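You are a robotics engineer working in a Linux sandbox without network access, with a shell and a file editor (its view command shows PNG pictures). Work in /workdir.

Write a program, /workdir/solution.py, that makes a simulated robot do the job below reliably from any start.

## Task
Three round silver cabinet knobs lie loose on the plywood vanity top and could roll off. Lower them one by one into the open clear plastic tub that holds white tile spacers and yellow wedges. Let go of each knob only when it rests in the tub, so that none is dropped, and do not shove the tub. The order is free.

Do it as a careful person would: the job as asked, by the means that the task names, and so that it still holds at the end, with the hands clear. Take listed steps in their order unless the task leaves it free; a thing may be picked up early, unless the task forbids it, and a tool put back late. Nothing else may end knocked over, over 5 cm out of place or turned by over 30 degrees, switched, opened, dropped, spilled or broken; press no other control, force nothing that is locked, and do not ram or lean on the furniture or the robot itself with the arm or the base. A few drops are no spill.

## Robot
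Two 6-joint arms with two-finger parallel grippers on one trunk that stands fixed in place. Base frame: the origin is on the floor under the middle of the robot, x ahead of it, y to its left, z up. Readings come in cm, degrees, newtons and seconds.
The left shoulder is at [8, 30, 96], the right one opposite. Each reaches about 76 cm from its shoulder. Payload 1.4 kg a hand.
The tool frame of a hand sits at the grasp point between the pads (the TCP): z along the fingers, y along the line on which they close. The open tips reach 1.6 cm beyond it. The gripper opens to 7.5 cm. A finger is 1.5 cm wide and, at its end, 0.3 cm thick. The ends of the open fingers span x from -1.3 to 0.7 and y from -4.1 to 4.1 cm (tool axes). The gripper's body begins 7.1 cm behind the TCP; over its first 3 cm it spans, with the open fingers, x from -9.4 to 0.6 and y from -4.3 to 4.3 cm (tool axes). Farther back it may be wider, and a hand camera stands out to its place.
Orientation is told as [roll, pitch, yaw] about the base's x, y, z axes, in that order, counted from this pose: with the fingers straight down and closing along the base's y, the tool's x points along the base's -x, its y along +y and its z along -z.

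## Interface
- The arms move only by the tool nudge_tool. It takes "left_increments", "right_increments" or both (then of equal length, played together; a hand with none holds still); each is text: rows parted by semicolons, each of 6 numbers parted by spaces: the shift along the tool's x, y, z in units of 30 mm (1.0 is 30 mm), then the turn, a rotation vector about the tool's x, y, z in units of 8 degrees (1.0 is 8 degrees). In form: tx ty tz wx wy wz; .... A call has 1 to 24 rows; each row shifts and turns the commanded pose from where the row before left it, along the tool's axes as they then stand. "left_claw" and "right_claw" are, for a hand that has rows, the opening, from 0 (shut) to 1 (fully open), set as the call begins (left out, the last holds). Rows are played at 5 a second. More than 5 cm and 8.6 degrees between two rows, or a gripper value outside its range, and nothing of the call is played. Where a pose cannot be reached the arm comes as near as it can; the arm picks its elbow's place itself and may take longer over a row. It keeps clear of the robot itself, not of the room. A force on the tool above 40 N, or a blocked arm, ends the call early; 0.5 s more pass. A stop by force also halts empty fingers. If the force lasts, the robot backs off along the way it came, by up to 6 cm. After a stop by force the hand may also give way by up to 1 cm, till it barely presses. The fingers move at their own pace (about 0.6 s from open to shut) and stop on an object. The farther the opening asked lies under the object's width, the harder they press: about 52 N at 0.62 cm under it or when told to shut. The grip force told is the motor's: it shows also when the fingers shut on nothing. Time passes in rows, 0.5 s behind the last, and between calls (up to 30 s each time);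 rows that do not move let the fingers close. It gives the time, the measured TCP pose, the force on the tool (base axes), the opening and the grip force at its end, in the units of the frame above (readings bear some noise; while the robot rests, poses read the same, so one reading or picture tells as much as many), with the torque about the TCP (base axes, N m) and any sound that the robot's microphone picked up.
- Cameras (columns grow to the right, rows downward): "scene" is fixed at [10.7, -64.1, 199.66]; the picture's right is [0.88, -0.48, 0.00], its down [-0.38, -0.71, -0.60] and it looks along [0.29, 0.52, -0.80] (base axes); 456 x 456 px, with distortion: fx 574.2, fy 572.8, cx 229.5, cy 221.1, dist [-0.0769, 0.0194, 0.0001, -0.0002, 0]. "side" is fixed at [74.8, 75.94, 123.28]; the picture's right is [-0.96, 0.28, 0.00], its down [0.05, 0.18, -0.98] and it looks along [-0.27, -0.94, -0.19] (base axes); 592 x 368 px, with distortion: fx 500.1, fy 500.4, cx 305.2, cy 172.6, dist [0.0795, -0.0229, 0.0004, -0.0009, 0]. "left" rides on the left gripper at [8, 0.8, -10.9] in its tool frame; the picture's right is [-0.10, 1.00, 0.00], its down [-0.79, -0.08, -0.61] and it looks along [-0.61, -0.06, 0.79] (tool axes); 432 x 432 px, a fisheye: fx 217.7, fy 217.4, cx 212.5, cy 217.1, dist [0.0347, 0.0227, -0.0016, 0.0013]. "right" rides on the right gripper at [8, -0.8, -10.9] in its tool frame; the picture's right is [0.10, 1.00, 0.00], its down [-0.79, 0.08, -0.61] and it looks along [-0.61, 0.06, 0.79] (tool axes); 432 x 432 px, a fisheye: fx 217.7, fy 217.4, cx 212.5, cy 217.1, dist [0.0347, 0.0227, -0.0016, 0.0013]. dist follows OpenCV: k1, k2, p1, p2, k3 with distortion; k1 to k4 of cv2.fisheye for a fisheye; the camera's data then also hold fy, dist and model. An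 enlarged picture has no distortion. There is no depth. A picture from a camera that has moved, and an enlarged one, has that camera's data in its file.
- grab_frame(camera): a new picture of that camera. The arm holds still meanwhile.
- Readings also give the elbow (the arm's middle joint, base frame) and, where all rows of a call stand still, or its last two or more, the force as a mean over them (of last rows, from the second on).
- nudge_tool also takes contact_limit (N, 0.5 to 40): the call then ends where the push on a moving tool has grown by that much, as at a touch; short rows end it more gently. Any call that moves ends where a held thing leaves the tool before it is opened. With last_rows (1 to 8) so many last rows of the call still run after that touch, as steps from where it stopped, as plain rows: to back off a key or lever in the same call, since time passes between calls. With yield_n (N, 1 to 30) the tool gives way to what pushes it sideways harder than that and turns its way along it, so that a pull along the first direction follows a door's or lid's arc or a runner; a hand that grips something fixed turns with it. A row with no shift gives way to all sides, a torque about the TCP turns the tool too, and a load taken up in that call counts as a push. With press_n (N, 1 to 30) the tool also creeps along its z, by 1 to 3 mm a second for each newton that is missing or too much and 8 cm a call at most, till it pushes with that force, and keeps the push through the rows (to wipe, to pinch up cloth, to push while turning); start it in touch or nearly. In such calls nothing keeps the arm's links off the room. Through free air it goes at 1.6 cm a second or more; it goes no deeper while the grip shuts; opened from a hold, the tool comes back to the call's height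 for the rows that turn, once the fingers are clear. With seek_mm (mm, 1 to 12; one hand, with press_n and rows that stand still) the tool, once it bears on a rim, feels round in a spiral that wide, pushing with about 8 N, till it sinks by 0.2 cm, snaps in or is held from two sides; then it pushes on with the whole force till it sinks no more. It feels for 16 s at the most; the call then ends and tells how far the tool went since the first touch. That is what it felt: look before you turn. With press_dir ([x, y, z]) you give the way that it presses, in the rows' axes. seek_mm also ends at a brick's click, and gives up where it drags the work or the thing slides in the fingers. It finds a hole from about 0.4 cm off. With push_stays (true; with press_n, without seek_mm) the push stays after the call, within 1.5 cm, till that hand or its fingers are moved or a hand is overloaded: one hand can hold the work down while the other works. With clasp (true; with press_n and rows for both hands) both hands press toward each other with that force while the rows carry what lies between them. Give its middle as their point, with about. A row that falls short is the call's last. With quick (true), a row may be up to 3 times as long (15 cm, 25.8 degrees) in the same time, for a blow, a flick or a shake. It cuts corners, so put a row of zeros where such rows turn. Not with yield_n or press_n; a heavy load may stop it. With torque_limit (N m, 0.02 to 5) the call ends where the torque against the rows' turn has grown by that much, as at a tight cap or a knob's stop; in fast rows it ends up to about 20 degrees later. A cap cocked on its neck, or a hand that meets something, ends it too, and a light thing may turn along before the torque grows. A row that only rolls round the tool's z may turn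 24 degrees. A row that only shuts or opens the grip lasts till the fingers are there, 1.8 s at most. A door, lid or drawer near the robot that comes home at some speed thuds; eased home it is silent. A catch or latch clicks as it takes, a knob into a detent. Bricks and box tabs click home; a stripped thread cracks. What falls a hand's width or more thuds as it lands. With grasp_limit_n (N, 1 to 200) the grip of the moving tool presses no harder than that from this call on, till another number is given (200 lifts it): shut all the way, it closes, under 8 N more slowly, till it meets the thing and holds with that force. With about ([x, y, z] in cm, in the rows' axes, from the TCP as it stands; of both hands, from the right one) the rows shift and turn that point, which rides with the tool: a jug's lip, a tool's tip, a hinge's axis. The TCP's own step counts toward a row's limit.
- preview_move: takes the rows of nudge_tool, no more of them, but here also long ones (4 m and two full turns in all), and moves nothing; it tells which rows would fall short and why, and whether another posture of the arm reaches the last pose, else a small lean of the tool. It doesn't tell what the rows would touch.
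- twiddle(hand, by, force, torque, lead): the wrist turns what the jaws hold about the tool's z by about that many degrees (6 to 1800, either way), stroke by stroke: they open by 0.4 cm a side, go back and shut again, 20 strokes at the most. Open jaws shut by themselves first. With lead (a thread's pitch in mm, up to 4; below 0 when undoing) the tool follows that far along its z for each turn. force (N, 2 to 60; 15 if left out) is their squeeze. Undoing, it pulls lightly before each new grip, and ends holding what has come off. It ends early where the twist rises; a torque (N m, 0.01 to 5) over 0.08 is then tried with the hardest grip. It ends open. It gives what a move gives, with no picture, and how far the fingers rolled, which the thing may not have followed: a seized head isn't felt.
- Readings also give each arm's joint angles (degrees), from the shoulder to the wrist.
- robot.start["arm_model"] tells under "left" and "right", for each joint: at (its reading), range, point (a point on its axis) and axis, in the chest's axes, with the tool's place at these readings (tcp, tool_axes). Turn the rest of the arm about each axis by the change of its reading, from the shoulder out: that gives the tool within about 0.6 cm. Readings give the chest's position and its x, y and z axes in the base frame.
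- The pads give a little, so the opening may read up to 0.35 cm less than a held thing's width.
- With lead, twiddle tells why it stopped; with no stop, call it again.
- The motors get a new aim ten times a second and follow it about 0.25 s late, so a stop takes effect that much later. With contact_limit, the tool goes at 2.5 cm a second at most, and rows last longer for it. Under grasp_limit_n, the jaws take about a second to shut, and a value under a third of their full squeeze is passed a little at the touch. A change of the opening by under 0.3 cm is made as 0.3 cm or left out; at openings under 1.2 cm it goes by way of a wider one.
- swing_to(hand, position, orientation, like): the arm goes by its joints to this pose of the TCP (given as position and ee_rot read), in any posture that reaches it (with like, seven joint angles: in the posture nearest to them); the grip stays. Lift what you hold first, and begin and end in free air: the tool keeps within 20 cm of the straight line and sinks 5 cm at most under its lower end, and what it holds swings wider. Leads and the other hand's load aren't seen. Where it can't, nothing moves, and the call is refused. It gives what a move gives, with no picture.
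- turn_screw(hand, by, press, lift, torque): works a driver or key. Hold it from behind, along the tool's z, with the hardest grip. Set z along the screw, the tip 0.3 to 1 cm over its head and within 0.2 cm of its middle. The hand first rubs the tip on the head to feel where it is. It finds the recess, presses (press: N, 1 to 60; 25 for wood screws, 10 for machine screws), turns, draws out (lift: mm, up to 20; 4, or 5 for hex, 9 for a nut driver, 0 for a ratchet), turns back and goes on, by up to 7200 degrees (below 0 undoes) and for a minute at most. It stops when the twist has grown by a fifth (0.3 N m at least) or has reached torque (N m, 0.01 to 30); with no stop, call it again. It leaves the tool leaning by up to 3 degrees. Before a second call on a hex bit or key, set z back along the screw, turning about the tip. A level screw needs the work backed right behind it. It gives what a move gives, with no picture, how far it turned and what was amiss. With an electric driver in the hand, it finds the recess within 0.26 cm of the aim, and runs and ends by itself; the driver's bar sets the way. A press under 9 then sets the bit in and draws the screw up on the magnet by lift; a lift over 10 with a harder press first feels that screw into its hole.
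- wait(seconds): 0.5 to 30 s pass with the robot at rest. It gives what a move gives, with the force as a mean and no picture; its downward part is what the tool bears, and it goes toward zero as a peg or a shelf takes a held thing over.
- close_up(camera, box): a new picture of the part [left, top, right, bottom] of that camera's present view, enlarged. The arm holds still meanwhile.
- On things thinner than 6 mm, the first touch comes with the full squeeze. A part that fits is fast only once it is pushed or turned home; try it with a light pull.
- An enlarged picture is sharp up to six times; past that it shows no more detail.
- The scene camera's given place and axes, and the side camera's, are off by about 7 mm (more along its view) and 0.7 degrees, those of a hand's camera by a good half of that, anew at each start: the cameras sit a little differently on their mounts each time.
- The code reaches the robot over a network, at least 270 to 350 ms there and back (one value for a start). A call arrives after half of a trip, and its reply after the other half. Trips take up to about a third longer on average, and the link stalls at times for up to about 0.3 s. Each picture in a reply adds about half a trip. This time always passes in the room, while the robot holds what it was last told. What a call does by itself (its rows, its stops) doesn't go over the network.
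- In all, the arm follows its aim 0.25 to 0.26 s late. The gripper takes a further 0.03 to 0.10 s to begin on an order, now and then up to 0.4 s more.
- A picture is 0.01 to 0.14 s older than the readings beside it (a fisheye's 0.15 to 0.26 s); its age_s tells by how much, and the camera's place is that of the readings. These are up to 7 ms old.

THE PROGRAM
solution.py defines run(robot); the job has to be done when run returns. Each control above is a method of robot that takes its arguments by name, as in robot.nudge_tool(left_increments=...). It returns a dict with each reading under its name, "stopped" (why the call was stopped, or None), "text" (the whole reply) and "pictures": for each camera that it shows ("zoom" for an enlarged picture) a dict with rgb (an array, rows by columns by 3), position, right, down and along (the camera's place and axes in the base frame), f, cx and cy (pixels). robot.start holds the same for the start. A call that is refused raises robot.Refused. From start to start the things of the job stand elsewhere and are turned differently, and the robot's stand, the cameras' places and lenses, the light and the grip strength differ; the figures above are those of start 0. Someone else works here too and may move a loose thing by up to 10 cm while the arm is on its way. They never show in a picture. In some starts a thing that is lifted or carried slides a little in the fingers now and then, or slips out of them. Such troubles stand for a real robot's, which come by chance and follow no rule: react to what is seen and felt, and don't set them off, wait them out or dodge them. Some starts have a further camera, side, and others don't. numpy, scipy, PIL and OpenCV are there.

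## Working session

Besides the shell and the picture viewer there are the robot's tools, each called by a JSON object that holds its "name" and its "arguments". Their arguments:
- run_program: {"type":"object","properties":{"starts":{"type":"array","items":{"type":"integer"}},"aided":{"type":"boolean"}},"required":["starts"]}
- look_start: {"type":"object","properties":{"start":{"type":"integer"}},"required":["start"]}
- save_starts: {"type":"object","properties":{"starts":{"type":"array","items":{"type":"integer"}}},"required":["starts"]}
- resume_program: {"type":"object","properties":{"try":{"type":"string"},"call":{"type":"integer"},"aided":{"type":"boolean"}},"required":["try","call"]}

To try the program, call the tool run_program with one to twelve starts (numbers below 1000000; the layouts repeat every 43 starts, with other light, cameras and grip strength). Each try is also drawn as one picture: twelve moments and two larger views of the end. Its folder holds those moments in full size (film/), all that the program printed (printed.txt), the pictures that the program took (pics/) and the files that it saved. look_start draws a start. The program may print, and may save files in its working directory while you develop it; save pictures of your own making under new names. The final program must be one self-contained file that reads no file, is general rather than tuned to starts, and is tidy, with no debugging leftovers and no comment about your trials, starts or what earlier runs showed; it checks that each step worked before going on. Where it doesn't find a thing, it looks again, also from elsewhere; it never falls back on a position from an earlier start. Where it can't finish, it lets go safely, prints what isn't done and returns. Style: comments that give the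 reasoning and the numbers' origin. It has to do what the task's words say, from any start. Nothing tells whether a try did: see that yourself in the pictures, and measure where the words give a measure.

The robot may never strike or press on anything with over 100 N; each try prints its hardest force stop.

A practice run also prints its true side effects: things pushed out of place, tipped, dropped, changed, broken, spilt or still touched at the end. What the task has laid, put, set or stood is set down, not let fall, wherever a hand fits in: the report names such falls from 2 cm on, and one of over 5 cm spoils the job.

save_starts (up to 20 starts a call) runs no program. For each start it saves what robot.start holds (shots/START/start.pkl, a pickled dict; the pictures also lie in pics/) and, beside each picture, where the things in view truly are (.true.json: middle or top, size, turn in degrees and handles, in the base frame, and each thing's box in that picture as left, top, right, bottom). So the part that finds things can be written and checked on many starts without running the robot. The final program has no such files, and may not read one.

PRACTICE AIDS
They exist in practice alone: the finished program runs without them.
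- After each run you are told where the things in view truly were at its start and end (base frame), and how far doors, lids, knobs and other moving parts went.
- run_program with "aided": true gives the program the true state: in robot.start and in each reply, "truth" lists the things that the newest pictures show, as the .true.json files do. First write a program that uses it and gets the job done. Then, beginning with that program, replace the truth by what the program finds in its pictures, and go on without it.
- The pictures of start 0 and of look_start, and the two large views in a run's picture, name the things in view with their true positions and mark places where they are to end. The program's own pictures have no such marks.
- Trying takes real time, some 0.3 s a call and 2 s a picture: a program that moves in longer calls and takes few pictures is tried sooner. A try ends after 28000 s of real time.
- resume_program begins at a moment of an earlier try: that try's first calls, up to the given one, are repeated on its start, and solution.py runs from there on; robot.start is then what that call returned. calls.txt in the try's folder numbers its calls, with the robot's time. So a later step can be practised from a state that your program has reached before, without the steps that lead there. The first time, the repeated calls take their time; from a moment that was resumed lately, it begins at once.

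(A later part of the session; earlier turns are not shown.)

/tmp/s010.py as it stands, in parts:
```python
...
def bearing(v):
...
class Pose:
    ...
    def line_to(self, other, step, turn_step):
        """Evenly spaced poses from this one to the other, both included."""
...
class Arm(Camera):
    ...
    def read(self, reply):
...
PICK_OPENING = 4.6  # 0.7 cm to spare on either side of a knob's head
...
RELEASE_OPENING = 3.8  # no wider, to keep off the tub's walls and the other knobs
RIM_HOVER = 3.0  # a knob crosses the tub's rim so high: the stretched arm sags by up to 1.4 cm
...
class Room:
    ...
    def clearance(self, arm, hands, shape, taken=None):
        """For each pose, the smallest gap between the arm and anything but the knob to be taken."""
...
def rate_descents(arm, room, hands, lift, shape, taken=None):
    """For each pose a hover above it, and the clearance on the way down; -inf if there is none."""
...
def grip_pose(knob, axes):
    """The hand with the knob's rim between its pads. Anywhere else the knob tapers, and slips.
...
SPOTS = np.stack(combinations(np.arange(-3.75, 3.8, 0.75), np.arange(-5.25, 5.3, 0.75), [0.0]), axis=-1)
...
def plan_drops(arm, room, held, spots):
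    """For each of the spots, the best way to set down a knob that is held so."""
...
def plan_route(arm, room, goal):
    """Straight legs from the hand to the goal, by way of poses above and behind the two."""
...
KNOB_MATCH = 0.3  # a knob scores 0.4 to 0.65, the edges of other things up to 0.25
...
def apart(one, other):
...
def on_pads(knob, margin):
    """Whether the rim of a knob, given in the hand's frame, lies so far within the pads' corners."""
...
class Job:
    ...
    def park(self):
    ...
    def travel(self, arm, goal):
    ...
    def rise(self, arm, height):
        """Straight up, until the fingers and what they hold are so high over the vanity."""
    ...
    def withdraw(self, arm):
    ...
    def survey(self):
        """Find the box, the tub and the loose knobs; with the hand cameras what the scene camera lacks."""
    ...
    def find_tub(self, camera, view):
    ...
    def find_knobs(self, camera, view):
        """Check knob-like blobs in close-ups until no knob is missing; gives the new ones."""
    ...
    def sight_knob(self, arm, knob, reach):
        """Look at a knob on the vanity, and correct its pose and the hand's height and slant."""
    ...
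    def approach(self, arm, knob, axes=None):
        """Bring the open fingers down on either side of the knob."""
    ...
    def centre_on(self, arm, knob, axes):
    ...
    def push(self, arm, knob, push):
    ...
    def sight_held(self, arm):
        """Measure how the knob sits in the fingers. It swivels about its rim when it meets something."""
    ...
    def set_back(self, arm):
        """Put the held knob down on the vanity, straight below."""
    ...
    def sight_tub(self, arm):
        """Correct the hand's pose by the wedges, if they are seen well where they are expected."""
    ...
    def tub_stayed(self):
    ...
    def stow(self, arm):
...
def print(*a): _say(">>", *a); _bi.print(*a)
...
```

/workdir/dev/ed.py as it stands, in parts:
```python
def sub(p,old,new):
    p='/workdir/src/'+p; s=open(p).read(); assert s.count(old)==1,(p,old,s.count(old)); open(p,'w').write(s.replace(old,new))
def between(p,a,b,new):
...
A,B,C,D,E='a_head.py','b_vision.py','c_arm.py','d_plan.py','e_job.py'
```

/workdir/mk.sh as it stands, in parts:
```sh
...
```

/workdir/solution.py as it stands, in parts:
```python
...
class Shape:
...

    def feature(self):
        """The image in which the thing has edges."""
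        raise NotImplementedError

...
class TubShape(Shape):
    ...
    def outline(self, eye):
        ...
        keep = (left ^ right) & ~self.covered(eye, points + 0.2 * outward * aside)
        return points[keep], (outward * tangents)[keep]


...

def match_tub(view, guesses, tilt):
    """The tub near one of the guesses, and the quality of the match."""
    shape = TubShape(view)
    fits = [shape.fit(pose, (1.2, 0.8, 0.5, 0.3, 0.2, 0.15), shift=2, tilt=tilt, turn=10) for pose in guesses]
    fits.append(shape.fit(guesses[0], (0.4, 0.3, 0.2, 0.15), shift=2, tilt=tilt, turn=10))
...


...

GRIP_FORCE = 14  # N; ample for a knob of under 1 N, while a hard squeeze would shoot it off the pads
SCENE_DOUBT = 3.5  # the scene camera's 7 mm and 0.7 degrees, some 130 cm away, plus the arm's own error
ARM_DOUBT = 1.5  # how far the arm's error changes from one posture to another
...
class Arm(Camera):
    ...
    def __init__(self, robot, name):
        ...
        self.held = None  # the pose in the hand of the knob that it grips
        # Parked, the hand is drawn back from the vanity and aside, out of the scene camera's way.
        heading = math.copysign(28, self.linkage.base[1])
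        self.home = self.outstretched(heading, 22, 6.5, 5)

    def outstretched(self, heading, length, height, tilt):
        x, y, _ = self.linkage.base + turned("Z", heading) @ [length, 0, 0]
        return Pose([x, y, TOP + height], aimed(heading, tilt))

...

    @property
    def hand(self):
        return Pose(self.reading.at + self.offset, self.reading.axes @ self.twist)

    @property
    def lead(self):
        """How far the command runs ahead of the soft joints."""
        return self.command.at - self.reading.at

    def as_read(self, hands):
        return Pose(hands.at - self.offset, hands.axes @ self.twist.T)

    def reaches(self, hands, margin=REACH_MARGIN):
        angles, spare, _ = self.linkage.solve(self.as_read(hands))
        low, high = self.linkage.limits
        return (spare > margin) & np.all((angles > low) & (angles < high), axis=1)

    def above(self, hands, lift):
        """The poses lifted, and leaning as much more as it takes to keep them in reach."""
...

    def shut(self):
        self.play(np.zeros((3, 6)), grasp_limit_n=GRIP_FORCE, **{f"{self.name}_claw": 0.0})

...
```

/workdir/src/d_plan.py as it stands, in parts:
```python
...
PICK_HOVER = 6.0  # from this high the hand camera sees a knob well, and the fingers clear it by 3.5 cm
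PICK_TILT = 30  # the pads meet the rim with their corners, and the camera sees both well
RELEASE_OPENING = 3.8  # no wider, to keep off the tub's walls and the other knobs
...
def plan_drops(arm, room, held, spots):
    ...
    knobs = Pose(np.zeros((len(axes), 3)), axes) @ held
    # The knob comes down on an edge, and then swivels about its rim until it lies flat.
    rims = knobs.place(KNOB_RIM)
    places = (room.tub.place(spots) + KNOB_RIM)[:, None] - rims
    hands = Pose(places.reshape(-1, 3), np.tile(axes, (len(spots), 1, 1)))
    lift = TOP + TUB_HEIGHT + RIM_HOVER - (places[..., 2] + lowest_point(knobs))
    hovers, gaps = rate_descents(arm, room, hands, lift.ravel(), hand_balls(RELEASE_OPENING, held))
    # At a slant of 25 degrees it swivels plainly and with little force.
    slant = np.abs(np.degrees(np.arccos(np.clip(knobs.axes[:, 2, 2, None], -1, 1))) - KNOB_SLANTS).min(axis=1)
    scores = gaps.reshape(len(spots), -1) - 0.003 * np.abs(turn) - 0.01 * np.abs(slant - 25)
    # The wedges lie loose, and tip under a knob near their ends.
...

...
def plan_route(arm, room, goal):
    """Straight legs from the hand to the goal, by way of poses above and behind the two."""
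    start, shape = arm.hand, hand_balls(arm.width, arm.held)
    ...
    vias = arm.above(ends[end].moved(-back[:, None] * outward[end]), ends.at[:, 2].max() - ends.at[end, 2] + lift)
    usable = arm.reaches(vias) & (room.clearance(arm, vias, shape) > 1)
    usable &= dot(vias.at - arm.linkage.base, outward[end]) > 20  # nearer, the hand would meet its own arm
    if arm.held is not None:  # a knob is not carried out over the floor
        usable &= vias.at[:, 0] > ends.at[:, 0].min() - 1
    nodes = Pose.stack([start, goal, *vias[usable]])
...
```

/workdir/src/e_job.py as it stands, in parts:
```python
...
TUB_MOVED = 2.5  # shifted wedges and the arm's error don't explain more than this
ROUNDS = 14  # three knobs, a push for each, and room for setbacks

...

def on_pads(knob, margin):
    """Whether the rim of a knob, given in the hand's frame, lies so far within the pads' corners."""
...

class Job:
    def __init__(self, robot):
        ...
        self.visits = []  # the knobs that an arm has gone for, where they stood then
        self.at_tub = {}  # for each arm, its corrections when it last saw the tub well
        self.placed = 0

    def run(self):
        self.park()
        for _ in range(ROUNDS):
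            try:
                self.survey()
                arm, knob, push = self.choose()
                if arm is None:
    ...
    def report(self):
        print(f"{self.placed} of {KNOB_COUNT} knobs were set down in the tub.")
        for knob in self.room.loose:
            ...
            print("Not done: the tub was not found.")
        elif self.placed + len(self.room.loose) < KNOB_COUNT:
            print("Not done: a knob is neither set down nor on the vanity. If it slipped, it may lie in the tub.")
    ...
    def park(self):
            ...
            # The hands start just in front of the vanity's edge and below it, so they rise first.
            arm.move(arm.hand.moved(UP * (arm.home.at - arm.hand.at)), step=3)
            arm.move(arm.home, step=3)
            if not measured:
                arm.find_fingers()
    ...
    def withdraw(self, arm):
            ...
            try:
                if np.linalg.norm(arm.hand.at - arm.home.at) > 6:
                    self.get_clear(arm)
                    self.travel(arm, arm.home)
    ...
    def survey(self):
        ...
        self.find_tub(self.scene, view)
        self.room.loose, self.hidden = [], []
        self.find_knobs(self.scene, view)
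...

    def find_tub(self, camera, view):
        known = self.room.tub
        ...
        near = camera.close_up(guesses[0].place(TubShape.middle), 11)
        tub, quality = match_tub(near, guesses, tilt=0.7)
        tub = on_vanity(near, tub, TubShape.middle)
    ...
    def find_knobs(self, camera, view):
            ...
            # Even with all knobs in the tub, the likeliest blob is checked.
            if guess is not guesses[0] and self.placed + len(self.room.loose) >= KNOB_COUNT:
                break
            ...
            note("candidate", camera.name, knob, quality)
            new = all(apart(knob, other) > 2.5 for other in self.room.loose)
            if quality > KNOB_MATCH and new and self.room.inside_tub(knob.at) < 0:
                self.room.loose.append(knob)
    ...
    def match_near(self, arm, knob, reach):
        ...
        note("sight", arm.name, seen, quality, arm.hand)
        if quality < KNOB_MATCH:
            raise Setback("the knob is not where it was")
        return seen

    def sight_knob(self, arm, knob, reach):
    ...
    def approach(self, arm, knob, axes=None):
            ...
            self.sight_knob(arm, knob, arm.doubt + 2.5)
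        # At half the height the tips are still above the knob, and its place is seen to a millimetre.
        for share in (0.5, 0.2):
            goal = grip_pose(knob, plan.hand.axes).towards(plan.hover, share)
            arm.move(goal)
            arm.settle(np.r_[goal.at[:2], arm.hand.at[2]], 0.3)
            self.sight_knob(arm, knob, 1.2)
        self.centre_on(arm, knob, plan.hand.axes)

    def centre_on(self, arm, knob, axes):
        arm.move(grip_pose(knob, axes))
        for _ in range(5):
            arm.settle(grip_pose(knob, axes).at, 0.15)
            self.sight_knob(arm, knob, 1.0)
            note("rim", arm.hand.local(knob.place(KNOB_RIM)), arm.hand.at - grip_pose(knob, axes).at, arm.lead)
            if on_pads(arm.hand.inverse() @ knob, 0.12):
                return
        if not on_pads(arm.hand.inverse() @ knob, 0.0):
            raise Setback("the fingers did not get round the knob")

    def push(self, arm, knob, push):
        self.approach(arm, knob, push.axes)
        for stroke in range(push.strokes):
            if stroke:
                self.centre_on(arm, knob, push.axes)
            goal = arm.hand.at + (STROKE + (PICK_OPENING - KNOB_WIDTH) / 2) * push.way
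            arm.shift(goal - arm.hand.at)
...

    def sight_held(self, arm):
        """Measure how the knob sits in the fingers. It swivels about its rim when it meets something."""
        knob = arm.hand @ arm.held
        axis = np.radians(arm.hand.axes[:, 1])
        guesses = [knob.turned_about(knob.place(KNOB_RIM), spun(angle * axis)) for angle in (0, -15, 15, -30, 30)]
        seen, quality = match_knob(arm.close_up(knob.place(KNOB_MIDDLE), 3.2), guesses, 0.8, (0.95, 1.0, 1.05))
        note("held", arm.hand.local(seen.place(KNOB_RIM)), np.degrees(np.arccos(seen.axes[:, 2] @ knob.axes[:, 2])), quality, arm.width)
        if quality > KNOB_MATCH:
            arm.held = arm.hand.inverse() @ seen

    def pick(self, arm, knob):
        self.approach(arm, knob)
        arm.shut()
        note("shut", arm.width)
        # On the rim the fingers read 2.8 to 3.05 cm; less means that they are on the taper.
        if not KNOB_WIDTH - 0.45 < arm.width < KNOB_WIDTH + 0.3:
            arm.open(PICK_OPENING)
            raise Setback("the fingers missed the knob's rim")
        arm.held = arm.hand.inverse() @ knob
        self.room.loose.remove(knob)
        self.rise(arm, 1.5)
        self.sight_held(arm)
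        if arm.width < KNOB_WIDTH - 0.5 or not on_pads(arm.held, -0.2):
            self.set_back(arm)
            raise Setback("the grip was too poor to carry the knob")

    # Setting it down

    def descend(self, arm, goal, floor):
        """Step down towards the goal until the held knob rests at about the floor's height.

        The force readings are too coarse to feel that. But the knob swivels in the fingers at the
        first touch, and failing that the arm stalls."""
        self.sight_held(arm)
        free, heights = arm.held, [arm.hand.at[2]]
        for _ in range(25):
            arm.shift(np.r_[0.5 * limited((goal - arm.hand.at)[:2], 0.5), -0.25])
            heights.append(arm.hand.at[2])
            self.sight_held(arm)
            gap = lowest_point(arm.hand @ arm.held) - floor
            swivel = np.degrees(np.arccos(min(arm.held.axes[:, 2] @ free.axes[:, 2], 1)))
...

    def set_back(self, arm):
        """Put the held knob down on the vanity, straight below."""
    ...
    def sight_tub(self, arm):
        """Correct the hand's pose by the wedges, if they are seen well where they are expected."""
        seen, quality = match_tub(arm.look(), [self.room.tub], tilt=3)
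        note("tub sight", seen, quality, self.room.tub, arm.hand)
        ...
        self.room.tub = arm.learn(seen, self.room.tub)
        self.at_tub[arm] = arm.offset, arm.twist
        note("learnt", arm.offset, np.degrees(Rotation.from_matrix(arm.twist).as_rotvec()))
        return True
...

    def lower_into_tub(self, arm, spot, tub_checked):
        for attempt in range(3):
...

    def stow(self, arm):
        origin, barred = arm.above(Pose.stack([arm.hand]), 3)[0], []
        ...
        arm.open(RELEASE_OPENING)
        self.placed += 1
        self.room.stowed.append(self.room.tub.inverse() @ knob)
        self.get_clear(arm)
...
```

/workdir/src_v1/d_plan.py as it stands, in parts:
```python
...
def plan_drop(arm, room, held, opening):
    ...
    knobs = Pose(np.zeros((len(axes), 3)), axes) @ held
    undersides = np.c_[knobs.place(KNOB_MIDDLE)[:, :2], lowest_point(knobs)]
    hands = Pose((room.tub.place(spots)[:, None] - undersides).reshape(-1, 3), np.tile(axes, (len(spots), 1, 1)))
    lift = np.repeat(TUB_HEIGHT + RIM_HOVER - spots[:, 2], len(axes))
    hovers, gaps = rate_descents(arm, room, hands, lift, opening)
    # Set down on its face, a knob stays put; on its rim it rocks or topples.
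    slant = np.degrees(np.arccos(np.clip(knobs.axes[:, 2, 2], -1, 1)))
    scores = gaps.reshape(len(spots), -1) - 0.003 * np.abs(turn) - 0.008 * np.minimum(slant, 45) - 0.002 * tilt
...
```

View /workdir/v/a.png

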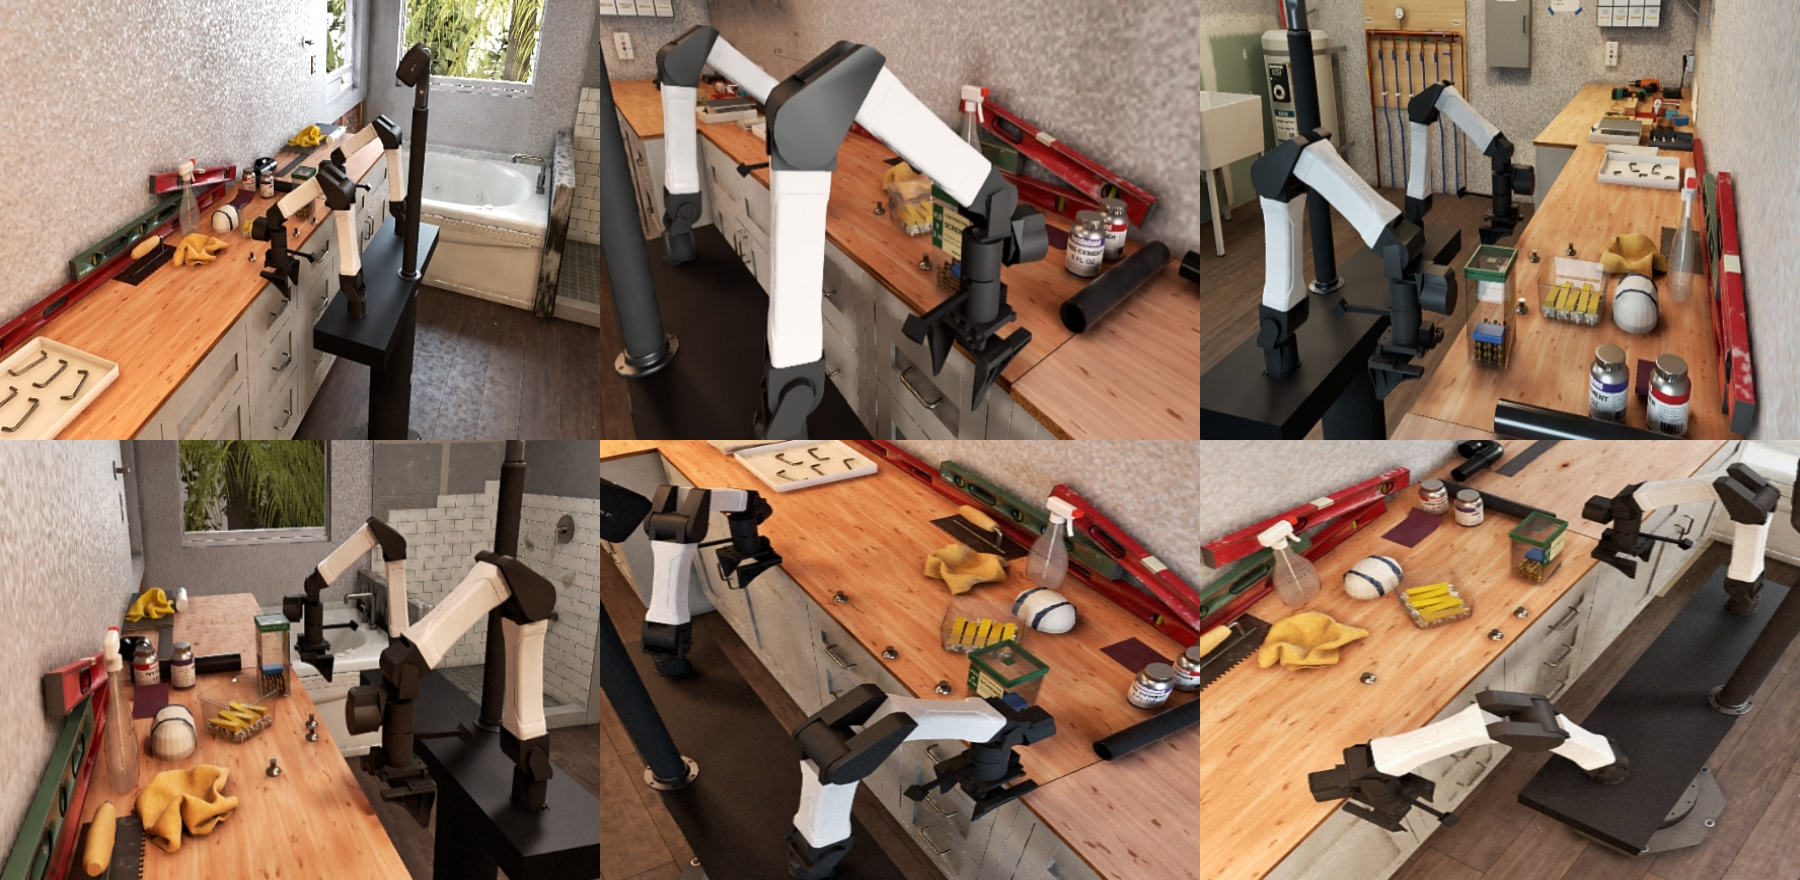

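```bash
cd /workdir/dev; cat t8.py; python - <<'EOF'
from ed import *
# ---- arm
sub(C,'''GRIP_FORCE = 14  # N; ample for a knob of under 1 N, while a hard squeeze would shoot it off the pads
''','''SOFT_GRIP = 14  # N; if the pads miss the rim, a hard squeeze would shoot the knob away
FIRM_GRIP = 38  # N; the pads' corners alone hold the rim, so a jolt must not move it
''')
sub(C,'''        # Parked, the hand is drawn back from the vanity and aside, out of the scene camera's way.
        heading = math.copysign(28, self.linkage.base[1])
        self.home = self.outstretched(heading, 22, 6.5, 5)

    def outstretched(self, heading, length, height, tilt):
        x, y, _ = self.linkage.base + turned("Z", heading) @ [length, 0, 0]
''','''        # At the gate the hand is drawn back from the vanity; at home it is out of the scene camera's way too.
        self.gate, self.home = self.outstretched(15, 23, 6.5, 5), self.outstretched(60, 24, 6.5, 5)

    def outstretched(self, outwards, length, height, tilt):
        heading = outwards * np.sign(self.linkage.base[1])
        x, y, _ = self.linkage.base + turned("Z", heading) @ [length, 0, 0]
''')
sub(C,'''    def shut(self):
        self.play(np.zeros((3, 6)), grasp_limit_n=GRIP_FORCE, **''','''    def shut(self, force):
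        self.play(np.zeros((3, 6)), grasp_limit_n=force, **''')
sub(C,'''    def reaches(self, hands, margin=REACH_MARGIN):
        angles, spare, _ = self.linkage.solve(self.as_read(hands))
        low, high = self.linkage.limits
        return (spare > margin) & np.all((angles > low) & (angles < high), axis=1)
''','''    def reaches(self, hands, margin=REACH_MARGIN):
        angles, spare, _ = self.linkage.solve(self.as_read(hands))
        low, high = self.linkage.limits
        off_own_arm = np.linalg.norm((hands.at - self.linkage.base)[:, :2], axis=1) > 19
        return off_own_arm & (spare > margin) & np.all((angles > low) & (angles < high), axis=1)
''')
# ---- plan
sub(D,'PICK_TILT = 30  # the pads meet the rim with their corners, and the camera sees both well','PICK_TILT = 40  # about what it takes to reach into the tub, so that the knob lands nearly level')
sub(D,'''    # The knob comes down on an edge, and then swivels about its rim until it lies flat.
    rims = knobs.place(KNOB_RIM)
    places = (room.tub.place(spots) + KNOB_RIM)[:, None] - rims
''','''    undersides = np.c_[knobs.place(KNOB_MIDDLE)[:, :2], lowest_point(knobs)]
    places = room.tub.place(spots)[:, None] - undersides
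''')
sub(D,'''    lift = TOP + TUB_HEIGHT + RIM_HOVER - (places[..., 2] + lowest_point(knobs))
    hovers, gaps = rate_descents(arm, room, hands, lift.ravel(), hand_balls(RELEASE_OPENING, held))
    # At a slant of 25 degrees it swivels plainly and with little force.
''','''    lift = np.repeat(TUB_HEIGHT + RIM_HOVER - spots[:, 2], len(axes))
    hovers, gaps = rate_descents(arm, room, hands, lift, hand_balls(RELEASE_OPENING, held))
    # A knob that lands on an edge sinks flat when it is let go: the less of that, the better.
''')
sub(D,'0.01 * np.abs(slant - 25)','0.015 * slant')
sub(D,'''    usable = arm.reaches(vias) & (room.clearance(arm, vias, shape) > 1)
    usable &= dot(vias.at - arm.linkage.base, outward[end]) > 20  # nearer, the hand would meet its own arm
    if arm.held is not None:  # a knob is not carried out over the floor
''','''    vias = Pose.stack([arm.gate, *vias])
    usable = arm.reaches(vias) & (room.clearance(arm, vias, shape) > 1)
    if arm.held is not None:  # a knob is not carried out over the floor
''')
sub(D,'"""Straight legs from the hand to the goal, by way of poses above and behind the two."""','"""Straight legs from the hand to the goal, by way of the gate or of poses above and behind the two."""')
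# ---- vision: knobs hide wedges
sub(B,'''    def feature(self):
        return self.view.yellow()
''','''    def __init__(self, view, knobs):
        super().__init__(view)
        self.knobs = knobs  # in the tub's frame; they hide some of the outline

    def feature(self):
        return self.view.yellow()
''')
sub(B,'''        return points[keep], (outward * tangents)[keep]
''','''        for knob in self.knobs:
            keep &= np.linalg.norm(np.cross(knob.place(KNOB_MIDDLE) - eye, unit(points - eye)), axis=1) > KNOB_RADIUS
        return points[keep], (outward * tangents)[keep]
''')
sub(B,'''def match_tub(view, guesses, tilt):
    """The tub near one of the guesses, and the quality of the match."""
    shape = TubShape(view)
''','''def match_tub(view, guesses, knobs, tilt):
    """The tub, with these knobs in it, near one of the guesses; and the quality of the match."""
    shape = TubShape(view, knobs)
''')
# ---- job
between(E,'def on_pads','class Job','''def on_pads(knob, slack):
    """Whether the rim of a knob, given in the hand's frame, lies on the pads, or within the slack of them."""
    x, y, z = knob.place(KNOB_RIM)
    return max(x, z) < slack and x > z - 1.0 and abs(y) < 0.45


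''')
sub(E,'''        self.at_tub = {}  # for each arm, its corrections when it last saw the tub well
        self.placed = 0

    def run(self):
        self.park()
        for _ in range(ROUNDS):
            try:
                self.survey()
''','''
    @property
    def missing(self):
        return max(KNOB_COUNT - len(self.room.stowed) - len(self.room.loose), 0)

    def run(self):
        for _ in range(ROUNDS):
            try:
                if self.room.box is None:
                    self.park()
                self.survey()
''')
sub(E,'print(f"{self.placed} of','print(f"{len(self.room.stowed)} of')
sub(E,'elif self.placed + len(self.room.loose) < KNOB_COUNT:','elif self.missing:')
sub(E,'''            arm.move(arm.hand.moved(UP * (arm.home.at - arm.hand.at)), step=3)
            arm.move(arm.home, step=3)
''','''            for via in (arm.hand.moved(UP * (arm.gate.at - arm.hand.at)), arm.gate, arm.home):
                arm.move(via, step=3)
''')
sub(E,'''                if np.linalg.norm(arm.hand.at - arm.home.at) > 6:
''','''                if self.room.box is not None and np.linalg.norm(arm.hand.at - arm.home.at) > 6:
''')
between(E,'        self.room.loose, self.hidden = [], []','    def find_tub','''        earlier, self.room.loose = self.room.loose, []
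        self.find_knobs(self.scene, view)
        # A knob that the scene camera doesn't show stays on the list until a hand finds it gone.
        self.hidden = [knob for knob in earlier if self.is_new(knob, 4.5)][: self.missing]
        self.room.loose += self.hidden
        for outwards, arm in itertools.product((-25, 10), self.arms):
            if self.room.tub is not None and not self.missing:
                return
            # From high above the front edge, with the fingers out of its way, a hand camera sees all the top.
            self.travel(arm, arm.outstretched(outwards, 36, 28, 40))
            view = arm.look()
            if self.room.tub is None:
                self.find_tub(arm, view)
            self.hidden += self.find_knobs(arm, view)
            self.withdraw(arm)

    def is_new(self, knob, distance):
        return all(apart(knob, other) > distance for other in self.room.loose)

''')
sub(E,'match_tub(near, guesses, tilt=0.7)','match_tub(near, guesses, self.room.stowed, tilt=0.7)')
sub(E,'if guess is not guesses[0] and self.placed + len(self.room.loose) >= KNOB_COUNT:','if guess is not guesses[0] and not self.missing:')
sub(E,'''            new = all(apart(knob, other) > 2.5 for other in self.room.loose)
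''','''            new = self.is_new(knob, 2.5 if camera is self.scene else 5)
''')
sub(E,'''        if quality < KNOB_MATCH:
            raise Setback("the knob is not where it was")
''','''        if quality < KNOB_MATCH:
            self.room.loose.remove(knob)
            raise Setback("the knob is not where it was")
''')
between(E,'        # At half the height the tips','    def push','''        # At half the height the tips are still above the knob, and its place is seen to a millimetre.
        self.hover_over(arm, knob, grip_pose(knob, plan.hand.axes).towards(plan.hover, 0.5))
        self.straddle(arm, knob, plan.hand.axes)

    def hover_over(self, arm, knob, goal):
        arm.move(goal)
        arm.settle(np.r_[goal.at[:2], arm.hand.at[2]], 0.25)
        self.sight_knob(arm, knob, 1.2)

    def straddle(self, arm, knob, axes):
        """Set the fingertips down beside the knob. They don't slide on the vanity, so they aim from above it."""
        for _ in range(3):
            self.hover_over(arm, knob, grip_pose(knob, axes).moved(1.2 * UP))
            goal = grip_pose(knob, axes)
            arm.move(goal)
            arm.settle(goal.at, 0.22)
            self.sight_knob(arm, knob, 1.0)
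            note("rim", arm.hand.local(knob.place(KNOB_RIM)), arm.hand.at - grip_pose(knob, axes).at, arm.lead)
            if on_pads(arm.hand.inverse() @ knob, 0.08):
                return
        raise Setback("the fingers did not get round the knob")

''')
sub(E,'''                self.centre_on(arm, knob, push.axes)
''','''                self.straddle(arm, knob, push.axes)
''')
between(E,'    def sight_held','    def set_back','''    def sight_held(self, arm):
        """Measure how the knob sits in the fingers; it may have slid."""
        knob = arm.hand @ arm.held
        axis = np.radians(arm.hand.axes[:, 1])
        guesses = [knob.turned_about(knob.place(KNOB_RIM), spun(angle * axis)) for angle in (0, -15, 15)]
        seen, quality = match_knob(arm.close_up(knob.place(KNOB_MIDDLE), 3.2), guesses, 0.8, (0.95, 1.0, 1.05))
        held = arm.hand.inverse() @ seen
        note("held", held.place(KNOB_RIM), np.degrees(np.arccos(seen.axes[:, 2] @ knob.axes[:, 2])), quality, arm.width)
        # The fingers hide part of the outline, so less of a match will do if it lies midway between them.
        if quality > 0.8 * KNOB_MATCH and abs(held.place(KNOB_RIM)[1]) < 0.3:
            arm.held = held

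    def pick(self, arm, knob):
        self.approach(arm, knob)
        for force in (SOFT_GRIP, FIRM_GRIP):
            arm.shut(force)
            note("shut", arm.width)
            if not RIM_GRIP[0] < arm.width < RIM_GRIP[1]:
                arm.open(PICK_OPENING)
                raise Setback("the fingers missed the knob's rim")
        arm.held = arm.hand.inverse() @ knob
        self.room.loose.remove(knob)
        self.rise(arm, 1.5)
        self.sight_held(arm)
        if arm.width < RIM_GRIP[0] or not on_pads(arm.held, 0.25):
            self.set_back(arm)
            raise Setback("the grip was too poor to carry the knob")

    # Setting it down

    def descend(self, arm, goal, floor):
        """Step down towards the goal until the arm stalls; tells whether the knob is at the floor's height.

        The force readings are too coarse to feel a touch, but the soft joints show it."""
        heights = [arm.hand.at[2]]
        for _ in range(25):
            gap = lowest_point(arm.hand @ arm.held) - floor
            note("lower", arm.hand.at - goal, arm.lead, gap)
            # Friction alone holds the arm up for a centimetre of command, so a high stall has to last longer.
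            steps = 4 if gap < 0.1 else 7
            if len(heights) > steps and heights[-1 - steps] - heights[-1] < 0.25 * steps * DESCENT:
                # Most of the push is taken back, or the fingers would spring down as they open.
                arm.shift((steps - 1) * DESCENT * UP)
                return gap < 0.8
            if gap < -2:  # deeper than the spacers give
                break
            # Once the knob may touch, a sideways correction would only drag the wedges.
            aside = 0.5 * limited((goal - arm.hand.at)[:2], 0.5) * (gap > 0.4)
            arm.shift(np.r_[aside, -DESCENT])
            heights.append(arm.hand.at[2])
        return False

''')
sub(E,'''ROUNDS = 14''','''RIM_GRIP = (2.7, 3.4)  # on a knob's rim the fingers read its width less up to 0.35 cm; on its taper, less
DESCENT = 0.25  # a step of the command when feeling for a support: about 1 N
ROUNDS = 14''')
sub(E,'match_tub(arm.look(), [self.room.tub], tilt=3)','match_tub(arm.look(), [self.room.tub], self.room.stowed, tilt=3)')
sub(E,'''        self.at_tub[arm] = arm.offset, arm.twist
''','')
between(E,'    def lower_into_tub','    def stow(','''    def plan_drop(self, arm, spot):
        """The best way to set the held knob down at the spot or next to it, and the height of its support."""
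        near = SPOTS[np.linalg.norm((SPOTS - spot)[:, :2], axis=1) < 1.1]
        plans = plan_drops(arm, self.room, arm.held, near)
        best = np.argmax(plans.score - 0.2 * np.linalg.norm(near - spot, axis=1))
        note("drop", near[best], plans.hand[best], plans.hover[best], plans.score[best])
        if not np.isfinite(plans.score[best]):
            raise Setback("the spot in the tub is out of reach after all")
        return plans.hand[best], plans.hover[best], TOP + near[best][2]

    def lower_into_tub(self, arm, spot, tub_checked):
        goal, hover, floor = self.plan_drop(arm, spot)
        # Right above the tub the camera looks past the wedges, so the hand first looks from short of it.
        lookouts = hover.moved(np.outer(np.arange(-8, 1), unit(hover.axes[:, 2] * [1, 1, 0])))
        lookouts = Pose.stack([Pose(at, hover.axes) for at in lookouts.at])
        usable = arm.reaches(lookouts) & (self.room.clearance(arm, lookouts, hand_balls(arm.width, arm.held)) > 2)
        self.travel(arm, lookouts[usable][0] if usable.any() else hover)
        if not (self.sight_tub(arm) or tub_checked or self.tub_stayed()):
            raise Setback("the tub is not seen where it was")
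        self.sight_held(arm)
        for attempt in range(3):
            goal, hover, floor = self.plan_drop(arm, spot)
            if attempt and np.linalg.norm(hover.at - arm.hand.at) < 1.5 and hover.angle_to(arm.hand) < 12:
                break
            self.travel(arm, hover)
            self.sight_tub(arm)
        for share in (0.9, 0.6, 0.35):
            arm.move(goal.towards(hover, share), step=0.7)
            arm.settle(np.r_[goal.at[:2], arm.hand.at[2]], 0.25)
            if share < 0.9:
                self.sight_tub(arm)
        self.sight_held(arm)
        gap = lowest_point(Pose(arm.hand.at, goal.axes) @ arm.held) - floor
        arm.move(Pose(np.r_[goal.at[:2], arm.hand.at[2] - max(gap - 1.0, 0)], goal.axes), step=0.5)
        if not self.descend(arm, goal.at, floor):
            raise Setback("the knob did not come to rest on the wedges")

''')
sub(E,'''        self.placed += 1
''','')
sub(E,'''        lookouts = hover.moved(np.outer(np.arange(-8, 1), unit(hover.axes[:, 2] * [1, 1, 0])))
        lookouts = Pose.stack([Pose(at, hover.axes) for at in lookouts.at])
''','''        lookouts = Pose.stack([hover.moved(-back * unit(hover.axes[:, 2] * [1, 1, 0])) for back in (8, 6, 4)])
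''')
sub(E,'''        goal, hover, floor = self.plan_drop(arm, spot)
        # Right''','''        _, hover, _ = self.plan_drop(arm, spot)
        # Right''')
EOF
cd ..; ./mk.sh; grep -n placed solution.py
```

```text
import glob
for _f in ('a_head','b_vision','c_arm','d_plan','e_job'): exec(compile(open(f'/workdir/src/{_f}.py').read(),_f,'exec'))
from common import *
import p0,time,types,sys
np.set_printoptions(precision=2,suppress=True,linewidth=200)
def desc(h): z=h.axes[:,2]; return '%s h%.0f t%.0f'%(h.at,bearing(z),math.degrees(math.acos(-z[2])))
def note(*a):
    if VERB: print('     ',*[x.at[:2] if isinstance(x,Pose) else x for x in a])
VERB=False
def setup(s):
    d,W=p0.world(s); job=Job(types.SimpleNamespace(start=d)); room=job.room
    room.tub=Pose.standing(*W['tub'],W['yaw']); room.box=Pose.standing(*W['jar'],-88); room.loose=[Pose(k,np.eye(3)) for k in W['knobs']]
    for a in job.arms: a.reading=a.command=a.home
    return job
if __name__=='__main__':
  for s in map(int,sys.argv[1:]):
    job=setup(s); room=job.room; print('start',s,room.tub.at[:2]); t0=time.time()
    for _ in range(6):
        arm,knob,push=job.choose()
        if arm is None: break
        if push: print('   push',arm.name,knob.at[:2],push.way,push.strokes,'%.2f'%push.score); knob.at=knob.at+push.way*STROKE*push.strokes; continue
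        p=plan_pick(arm,room,knob); arm.reading=arm.home; arm.width=4.6; r=plan_route(arm,room,p.hover); room.loose.remove(knob); arm.held=p.hand.inverse()@knob
        spot=job.choose_spot(arm,[]); q=plan_drops(arm,room,arm.held,spot[None]); h=q.hand[0]
        c=room.clearance(arm,h.line_to(q.hover[0],0.5,3),hand_balls(3.8,arm.held)).min()
        arm.reading=p.hand.moved(1.5*UP); arm.width=2.9; r2=plan_route(arm,room,q.hover[0])
        print('  ',arm.name,desc(p.hand),'%.2f'%p.score,len(r),'| spot',spot,'t%.0f'%math.degrees(math.acos(-h.axes[2,2])),'%.2f clear %.2f'%(q.score[0],c),len(r2))
        room.stowed.append(Pose(spot,np.eye(3))); arm.held=None; arm.reading=arm.home
    print('   left over',len(room.loose),'%.0f s'%(time.time()-t0))
1526 ../solution.py
1269:        """Find the hand's error by a knob that the scene camera has placed: the box and tub share it."""
```

```bash
cd /workdir/dev; python - <<'E'
s=open('t8.py').read()
s=s.replace("c=room.clearance(arm,h.line_to(q.hover[0],0.5,3),hand_balls(3.8,arm.held)).min()","c=room.clearance(arm,h.line_to(q.hover[0],0.5,3),hand_balls(3.8,arm.held)).min(); bare=copy.copy(room); bare.stowed=[]; c2=bare.clearance(arm,h.line_to(q.hover[0],0.5,3),hand_balls(3.8,arm.held)).min()")
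s=s.replace("'%.2f clear %.2f'%(q.score[0],c),len(r2))","'%.2f clear %.2f wall %.2f'%(q.score[0],c,c2),len(r2),len(r3))")
s=s.replace("r2=plan_route(arm,room,q.hover[0])","r2=plan_route(arm,room,q.hover[0]); arm.reading=q.hover[0]; arm.held=None; r3=plan_route(arm,room,arm.home)")
s=s.replace("'| spot',spot,'t%.0f'%math.degrees(math.acos(-h.axes[2,2]))","'| spot',spot[:2],'h%.0f t%.0f'%(bearing(h.axes[:,2]),math.degrees(math.acos(-h.axes[2,2])))")
s=s.replace("desc(p.hand)","desc(p.hand).replace(' 89.6 ','')")
open('t8.py','w').write(s)
E
(OMP_NUM_THREADS=1 python t8.py 0 1 2 3 4 5 6 7 8 9 > /tmp/a.txt 2>&1 &) ; OMP_NUM_THREADS=1 python t8.py 10 11 12 13 14 15 16 17 18 19 > /tmp/b.txt 2>&1; sleep 20; cat /tmp/a.txt /tmp/b.txt | tr -s ' '
```

```text
start 0 [66.5 4.9]
 left [51.97 -1.08] h-34 t43 2.46 1 | spot [-2.25 3. ] h7 t61 0.42 clear 0.79 wall 0.79 2 2
 left [54.03 18.92] h-13 t40 2.50 1 | spot [2.25 3. ] h-13 t58 0.66 clear 0.96 wall 0.96 2 2
 left [ 46.65 -11.05 ] h-45 t40 2.50 2 | spot [0. 0.] h-3 t52 0.64 clear 0.88 wall 0.88 2 2
 left over 0 8 s
start 1 [61.5 0.7]
 left [56.03 27.4 ] h-3 t40 2.50 1 | spot [1.5 3. ] h-8 t52 1.03 clear 1.27 wall 1.27 3 2
 right [47.3 20.5 89.6] h51 t45 2.00 3 | spot [ 0.75 -0.75] h-1 t46 0.75 clear 0.86 wall 0.86 3 2
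 right [50.27 -3.7 ] h8 t42 2.11 2 | spot [-2.25 1.5 ] h29 t49 1.04 clear 1.14 wall 1.40 2 2
 left over 0 12 s
start 2 [61.2 5.4]
 left [ 47.2 -10. 89.6] h-82 t45 1.81 1 | spot [-0.75 -0.75] h-74 t52 1.14 clear 1.39 wall 1.39 2 2
 left [49.17 7.09] h10 t42 2.27 2 | spot [ 2.25 -3. ] h-14 t49 1.34 clear 1.47 wall 1.47 2 2
 left [58.33 26.01] h-4 t40 2.50 1 | spot [3. 1.5] h16 t49 0.95 clear 1.36 wall 1.57 3 2
 left over 0 12 s
start 3 [59.2 7.9]
 left [55.73 34.19] h5 t40 2.50 1 | spot [-1.5 -2.25] h-43 t40 1.71 clear 1.77 wall 1.77 3 2
 left [42.94 9.73] h-29 t40 2.50 1 | spot [-0.75 1.5 ] h-33 t31 1.46 clear 1.62 wall 1.62 3 2
 left [42.74 0.54] h-39 t40 2.50 1 | spot [ 2.25 -0.75] h-13 t40 1.26 clear 1.29 wall 1.30 2 2
 left over 0 14 s
start 4 [54.1 -3.4]
 left [51.43 26.71] h-4 t40 2.50 1 | spot [2.25 1.5 ] h-45 t40 2.27 clear 2.30 wall 2.30 3 2
 left [39.47 -8.94] h-64 t40 2.42 3 | spot [ 2.25 -3. ] h-75 t49 1.24 clear 1.49 wall 1.49 2 2
 right [46.95 15.15] h48 t40 2.50 3 | spot [-1.5 0.75] h39 t40 1.29 clear 1.19 wall 1.64 2 3
 left over 0 17 s
start 5 [61. 1.3]
 left [47.53 -1.57] h-22 t40 2.42 1 | spot [-2.25 -2.25] h-8 t49 1.61 clear 1.81 wall 1.81 2 2
 left [41.63 18.32] h-18 t40 2.50 1 | spot [-3. 3.] h-38 t49 1.25 clear 1.56 wall 1.56 3 2
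 left [45.43 24.51] h-8 t40 2.50 1 | spot [0. 0.75] h-18 t43 1.09 clear 1.17 wall 1.17 3 2
 left over 0 12 s
start 6 [66.4 -0.1]
 push left [56.9 24.5] [-0.26 -0.97 -0. ] 5 2.00
 right [48.6 18.8 89.6] h49 t45 2.00 1 | spot [-2.25 3. ] h26 t61 0.45 clear 0.69 wall 0.69 3 2
 right [53.53 -7.6 ] h3 t40 2.28 3 | spot [2.25 3. ] h6 t61 0.37 clear 0.74 wall 0.74 2 2
 right [52.96 9.97] h40 t40 2.50 2 | spot [0. 0.] h16 t55 0.26 clear 0.51 wall 0.51 2 2
 left over 0 11 s
start 7 [65.4 9.4]
 left [53.53 18.92] h-13 t40 2.50 1 | spot [-2.25 1.5 ] h-9 t49 1.81 clear 1.97 wall 1.97 2 2
 left [59.47 -4.68] h-25 t42 0.76 2 | spot [-3. -3.75] h21 t55 0.44 clear 0.90 wall 0.90 3 2
 left [53.93 2.8 ] h0 t40 2.35 1 | spot [ 0. -1.5] h1 t43 0.83 clear 0.94 wall 0.94 2 2
 left over 0 10 s
start 8 [59.7 6.2]
 right [41.85 10.25] h48 t40 2.50 3 | spot [2.25 0.75] h44 t52 1.80 clear 2.01 wall 2.01 2 4
 left [43.73 33.89] h6 t40 2.50 1 | spot [ 1.5 -3. ] h-34 t43 1.20 clear 1.28 wall 1.49 3 2
 left [44.17 -4.24] h-64 t40 2.39 2 | spot [-2.25 -1.5 ] h-64 t43 1.22 clear 1.38 wall 1.38 2 2
 left over 0 13 s
start 9 [63. -2.4]
 left [59.83 15.52] h-15 t40 2.50 1 | spot [ 2.25 -3.75] h-30 t58 0.41 clear 0.68 wall 0.68 3 2
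 left [ 49.81 -15.53 ] h-76 t48 1.15 1 | spot [3. 0.] h-20 t55 0.92 clear 1.18 wall 1.29 2 2
 right [41.05 3.05] h43 t40 2.50 1 | spot [2.25 3.75] h26 t52 0.64 clear 0.82 wall 0.90 3 2
 left over 0 10 s
start 10 [55.8 1.8]
 left [56.1 14.73] h-84 t42 2.12 1 | spot [2.25 1.5 ] h-40 t49 1.47 clear 1.60 wall 1.60 3 2
 left [50.38 13.27] h-73 t40 2.24 1 | spot [-2.25 1.5 ] h0 t49 1.26 clear 1.49 wall 1.49 2 2
 left [ 43.59 -13.97 ] h-79 t42 2.13 3 | spot [ 0. -1.5] h-20 t28 1.25 clear 1.50 wall 1.67 2 2
 left over 0 15 s
start 11 [56.5 0.7]
 left [38.84 11.83] h-29 t40 2.50 1 | spot [-0.75 -0.75] h-0 t37 1.53 clear 1.67 wall 1.67 3 2
 left [45.57 6.81] h-23 t43 2.38 1 | spot [2.25 1.5 ] h-70 t46 1.27 clear 1.44 wall 2.05 2 2
 left [42.5 -9.8 89.6] h-77 t45 1.76 3 | spot [-2.25 3. ] h10 t46 0.94 clear 1.07 wall 1.07 2 2
 left over 0 15 s
start 12 [60.3 1.4]
 left [ 41.1 -14.1 89.6] h-44 t45 1.96 2 | spot [-2.25 1.5 ] h-68 t49 1.41 clear 1.59 wall 1.59 2 2
 right [43.94 -2.04] h36 t40 2.50 2 | spot [ 1.5 -2.25] h40 t49 1.37 clear 1.53 wall 1.53 2 3
 left [51.43 21.91] h-10 t40 2.50 1 | spot [-2.25 -3. ] h-48 t52 1.13 clear 1.37 wall 1.51 3 2
 left over 0 13 s
start 13 [64. -1.2]
 left [ 54.56 -16.29 ] h-59 t52 -0.12 2 | spot [ 2.25 -2.25] h-58 t58 0.50 clear 0.68 wall 0.68 2 2
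 push left [63.6 17.9] [-0.71 -0.71 -0. ] 4 1.76
 right [46.04 0.16] h37 t40 2.50 1 | spot [2.25 1.5 ] h16 t52 1.14 clear 1.35 wall 1.57 2 2
 right [55.08 9.4 ] h24 t43 2.22 3 | spot [-2.25 1.5 ] h46 t52 1.31 clear 1.51 wall 1.54 3 2
 left over 0 11 s
start 14 [ 62.8 -15.2]
 push left [60.3 14.8] [-0.71 -0.71 -0. ] 3 2.20
 right [47.05 8.15] h43 t40 2.50 2 | spot [0. 0.] h-5 t37 1.66 clear 1.76 wall 1.76 2 3
 right [48.14 1.16] h36 t40 2.50 2 | spot [ 3. -2.25] h-25 t46 1.15 clear 1.51 wall 1.51 3 4
 right [53.88 8.39] h39 t40 2.50 2 | spot [2.25 3. ] h15 t43 0.89 clear 0.93 wall 0.93 2 3
 left over 0 14 s
start 15 [59.7 -0.3]
 left [58.08 12.37] h-71 t40 2.21 1 | spot [0.75 3. ] h-9 t49 1.07 clear 1.26 wall 1.26 3 2
 right [48.37 -7.3 ] h6 t42 2.12 3 | spot [-2.25 0.75] h39 t43 1.10 clear 1.11 wall 1.19 2 4
 right [41.85 7.95] h47 t40 2.50 3 | spot [ 1.5 -0.75] h-1 t40 1.03 clear 1.12 wall 1.12 3 2
 left over 0 13 s
start 16 [66. -7.1]
 push left [51.5 21.1] [-0. -1. -0.] 3 2.20
 right [ 49.38 -13.87 ] h-55 t42 1.86 2 | spot [ 0. -1.5] h-9 t49 0.19 clear 0.38 wall 0.38 2 2
 right [53.63 -5.69] h-10 t40 2.31 2 | spot [3. 0.] h1 t55 0.36 clear 1.32 wall 1.51 2 2
 right [51.45 12.05] h43 t40 2.50 1 | spot [2.25 3.75] h1 t58 0.48 clear 0.81 wall 0.81 3 2
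 left over 0 11 s
start 17 [59.9 -7. ]
 left [55.43 14.72] h-17 t40 2.50 1 | spot [-2.25 1.5 ] h-54 t55 1.21 clear 1.50 wall 1.50 3 2
 right [44.25 3.15] h48 t40 2.46 2 | spot [-1.5 -2.25] h33 t40 1.49 clear 1.52 wall 1.52 2 3
 right [42.84 -2.74] h36 t40 2.50 2 | spot [ 2.25 -1.5 ] h53 t40 1.09 clear 1.15 wall 1.21 2 3
 left over 0 13 s
start 18 [58.9 2.8]
 right [42.74 -5.64] h34 t40 2.50 2 | spot [ 1.5 -1.5] h42 t46 1.89 clear 2.01 wall 2.01 2 3
 left [48.73 29.8 ] h-0 t40 2.50 1 | spot [-2.25 -2.25] h-47 t46 1.59 clear 1.74 wall 2.06 3 2
 left [44.14 9.83] h-28 t40 2.50 1 | spot [-2.25 2.25] h-77 t49 1.20 clear 1.49 wall 1.67 3 2
 left over 0 13 s
start 19 [64.3 1.2]
 right [47.34 0.36] h36 t40 2.50 2 | spot [-2.25 2.25] h18 t58 0.83 clear 1.13 wall 1.13 2 2
 left [47.33 18.42] h-16 t40 2.50 1 | spot [2.25 2.25] h-16 t55 0.85 clear 1.11 wall 1.11 3 2
 left [62.92 11.67] h-63 t47 0.54 1 | spot [ 0. -0.75] h-6 t49 0.18 clear 0.26 wall 0.26 2 2
 left over 0 10 s
```

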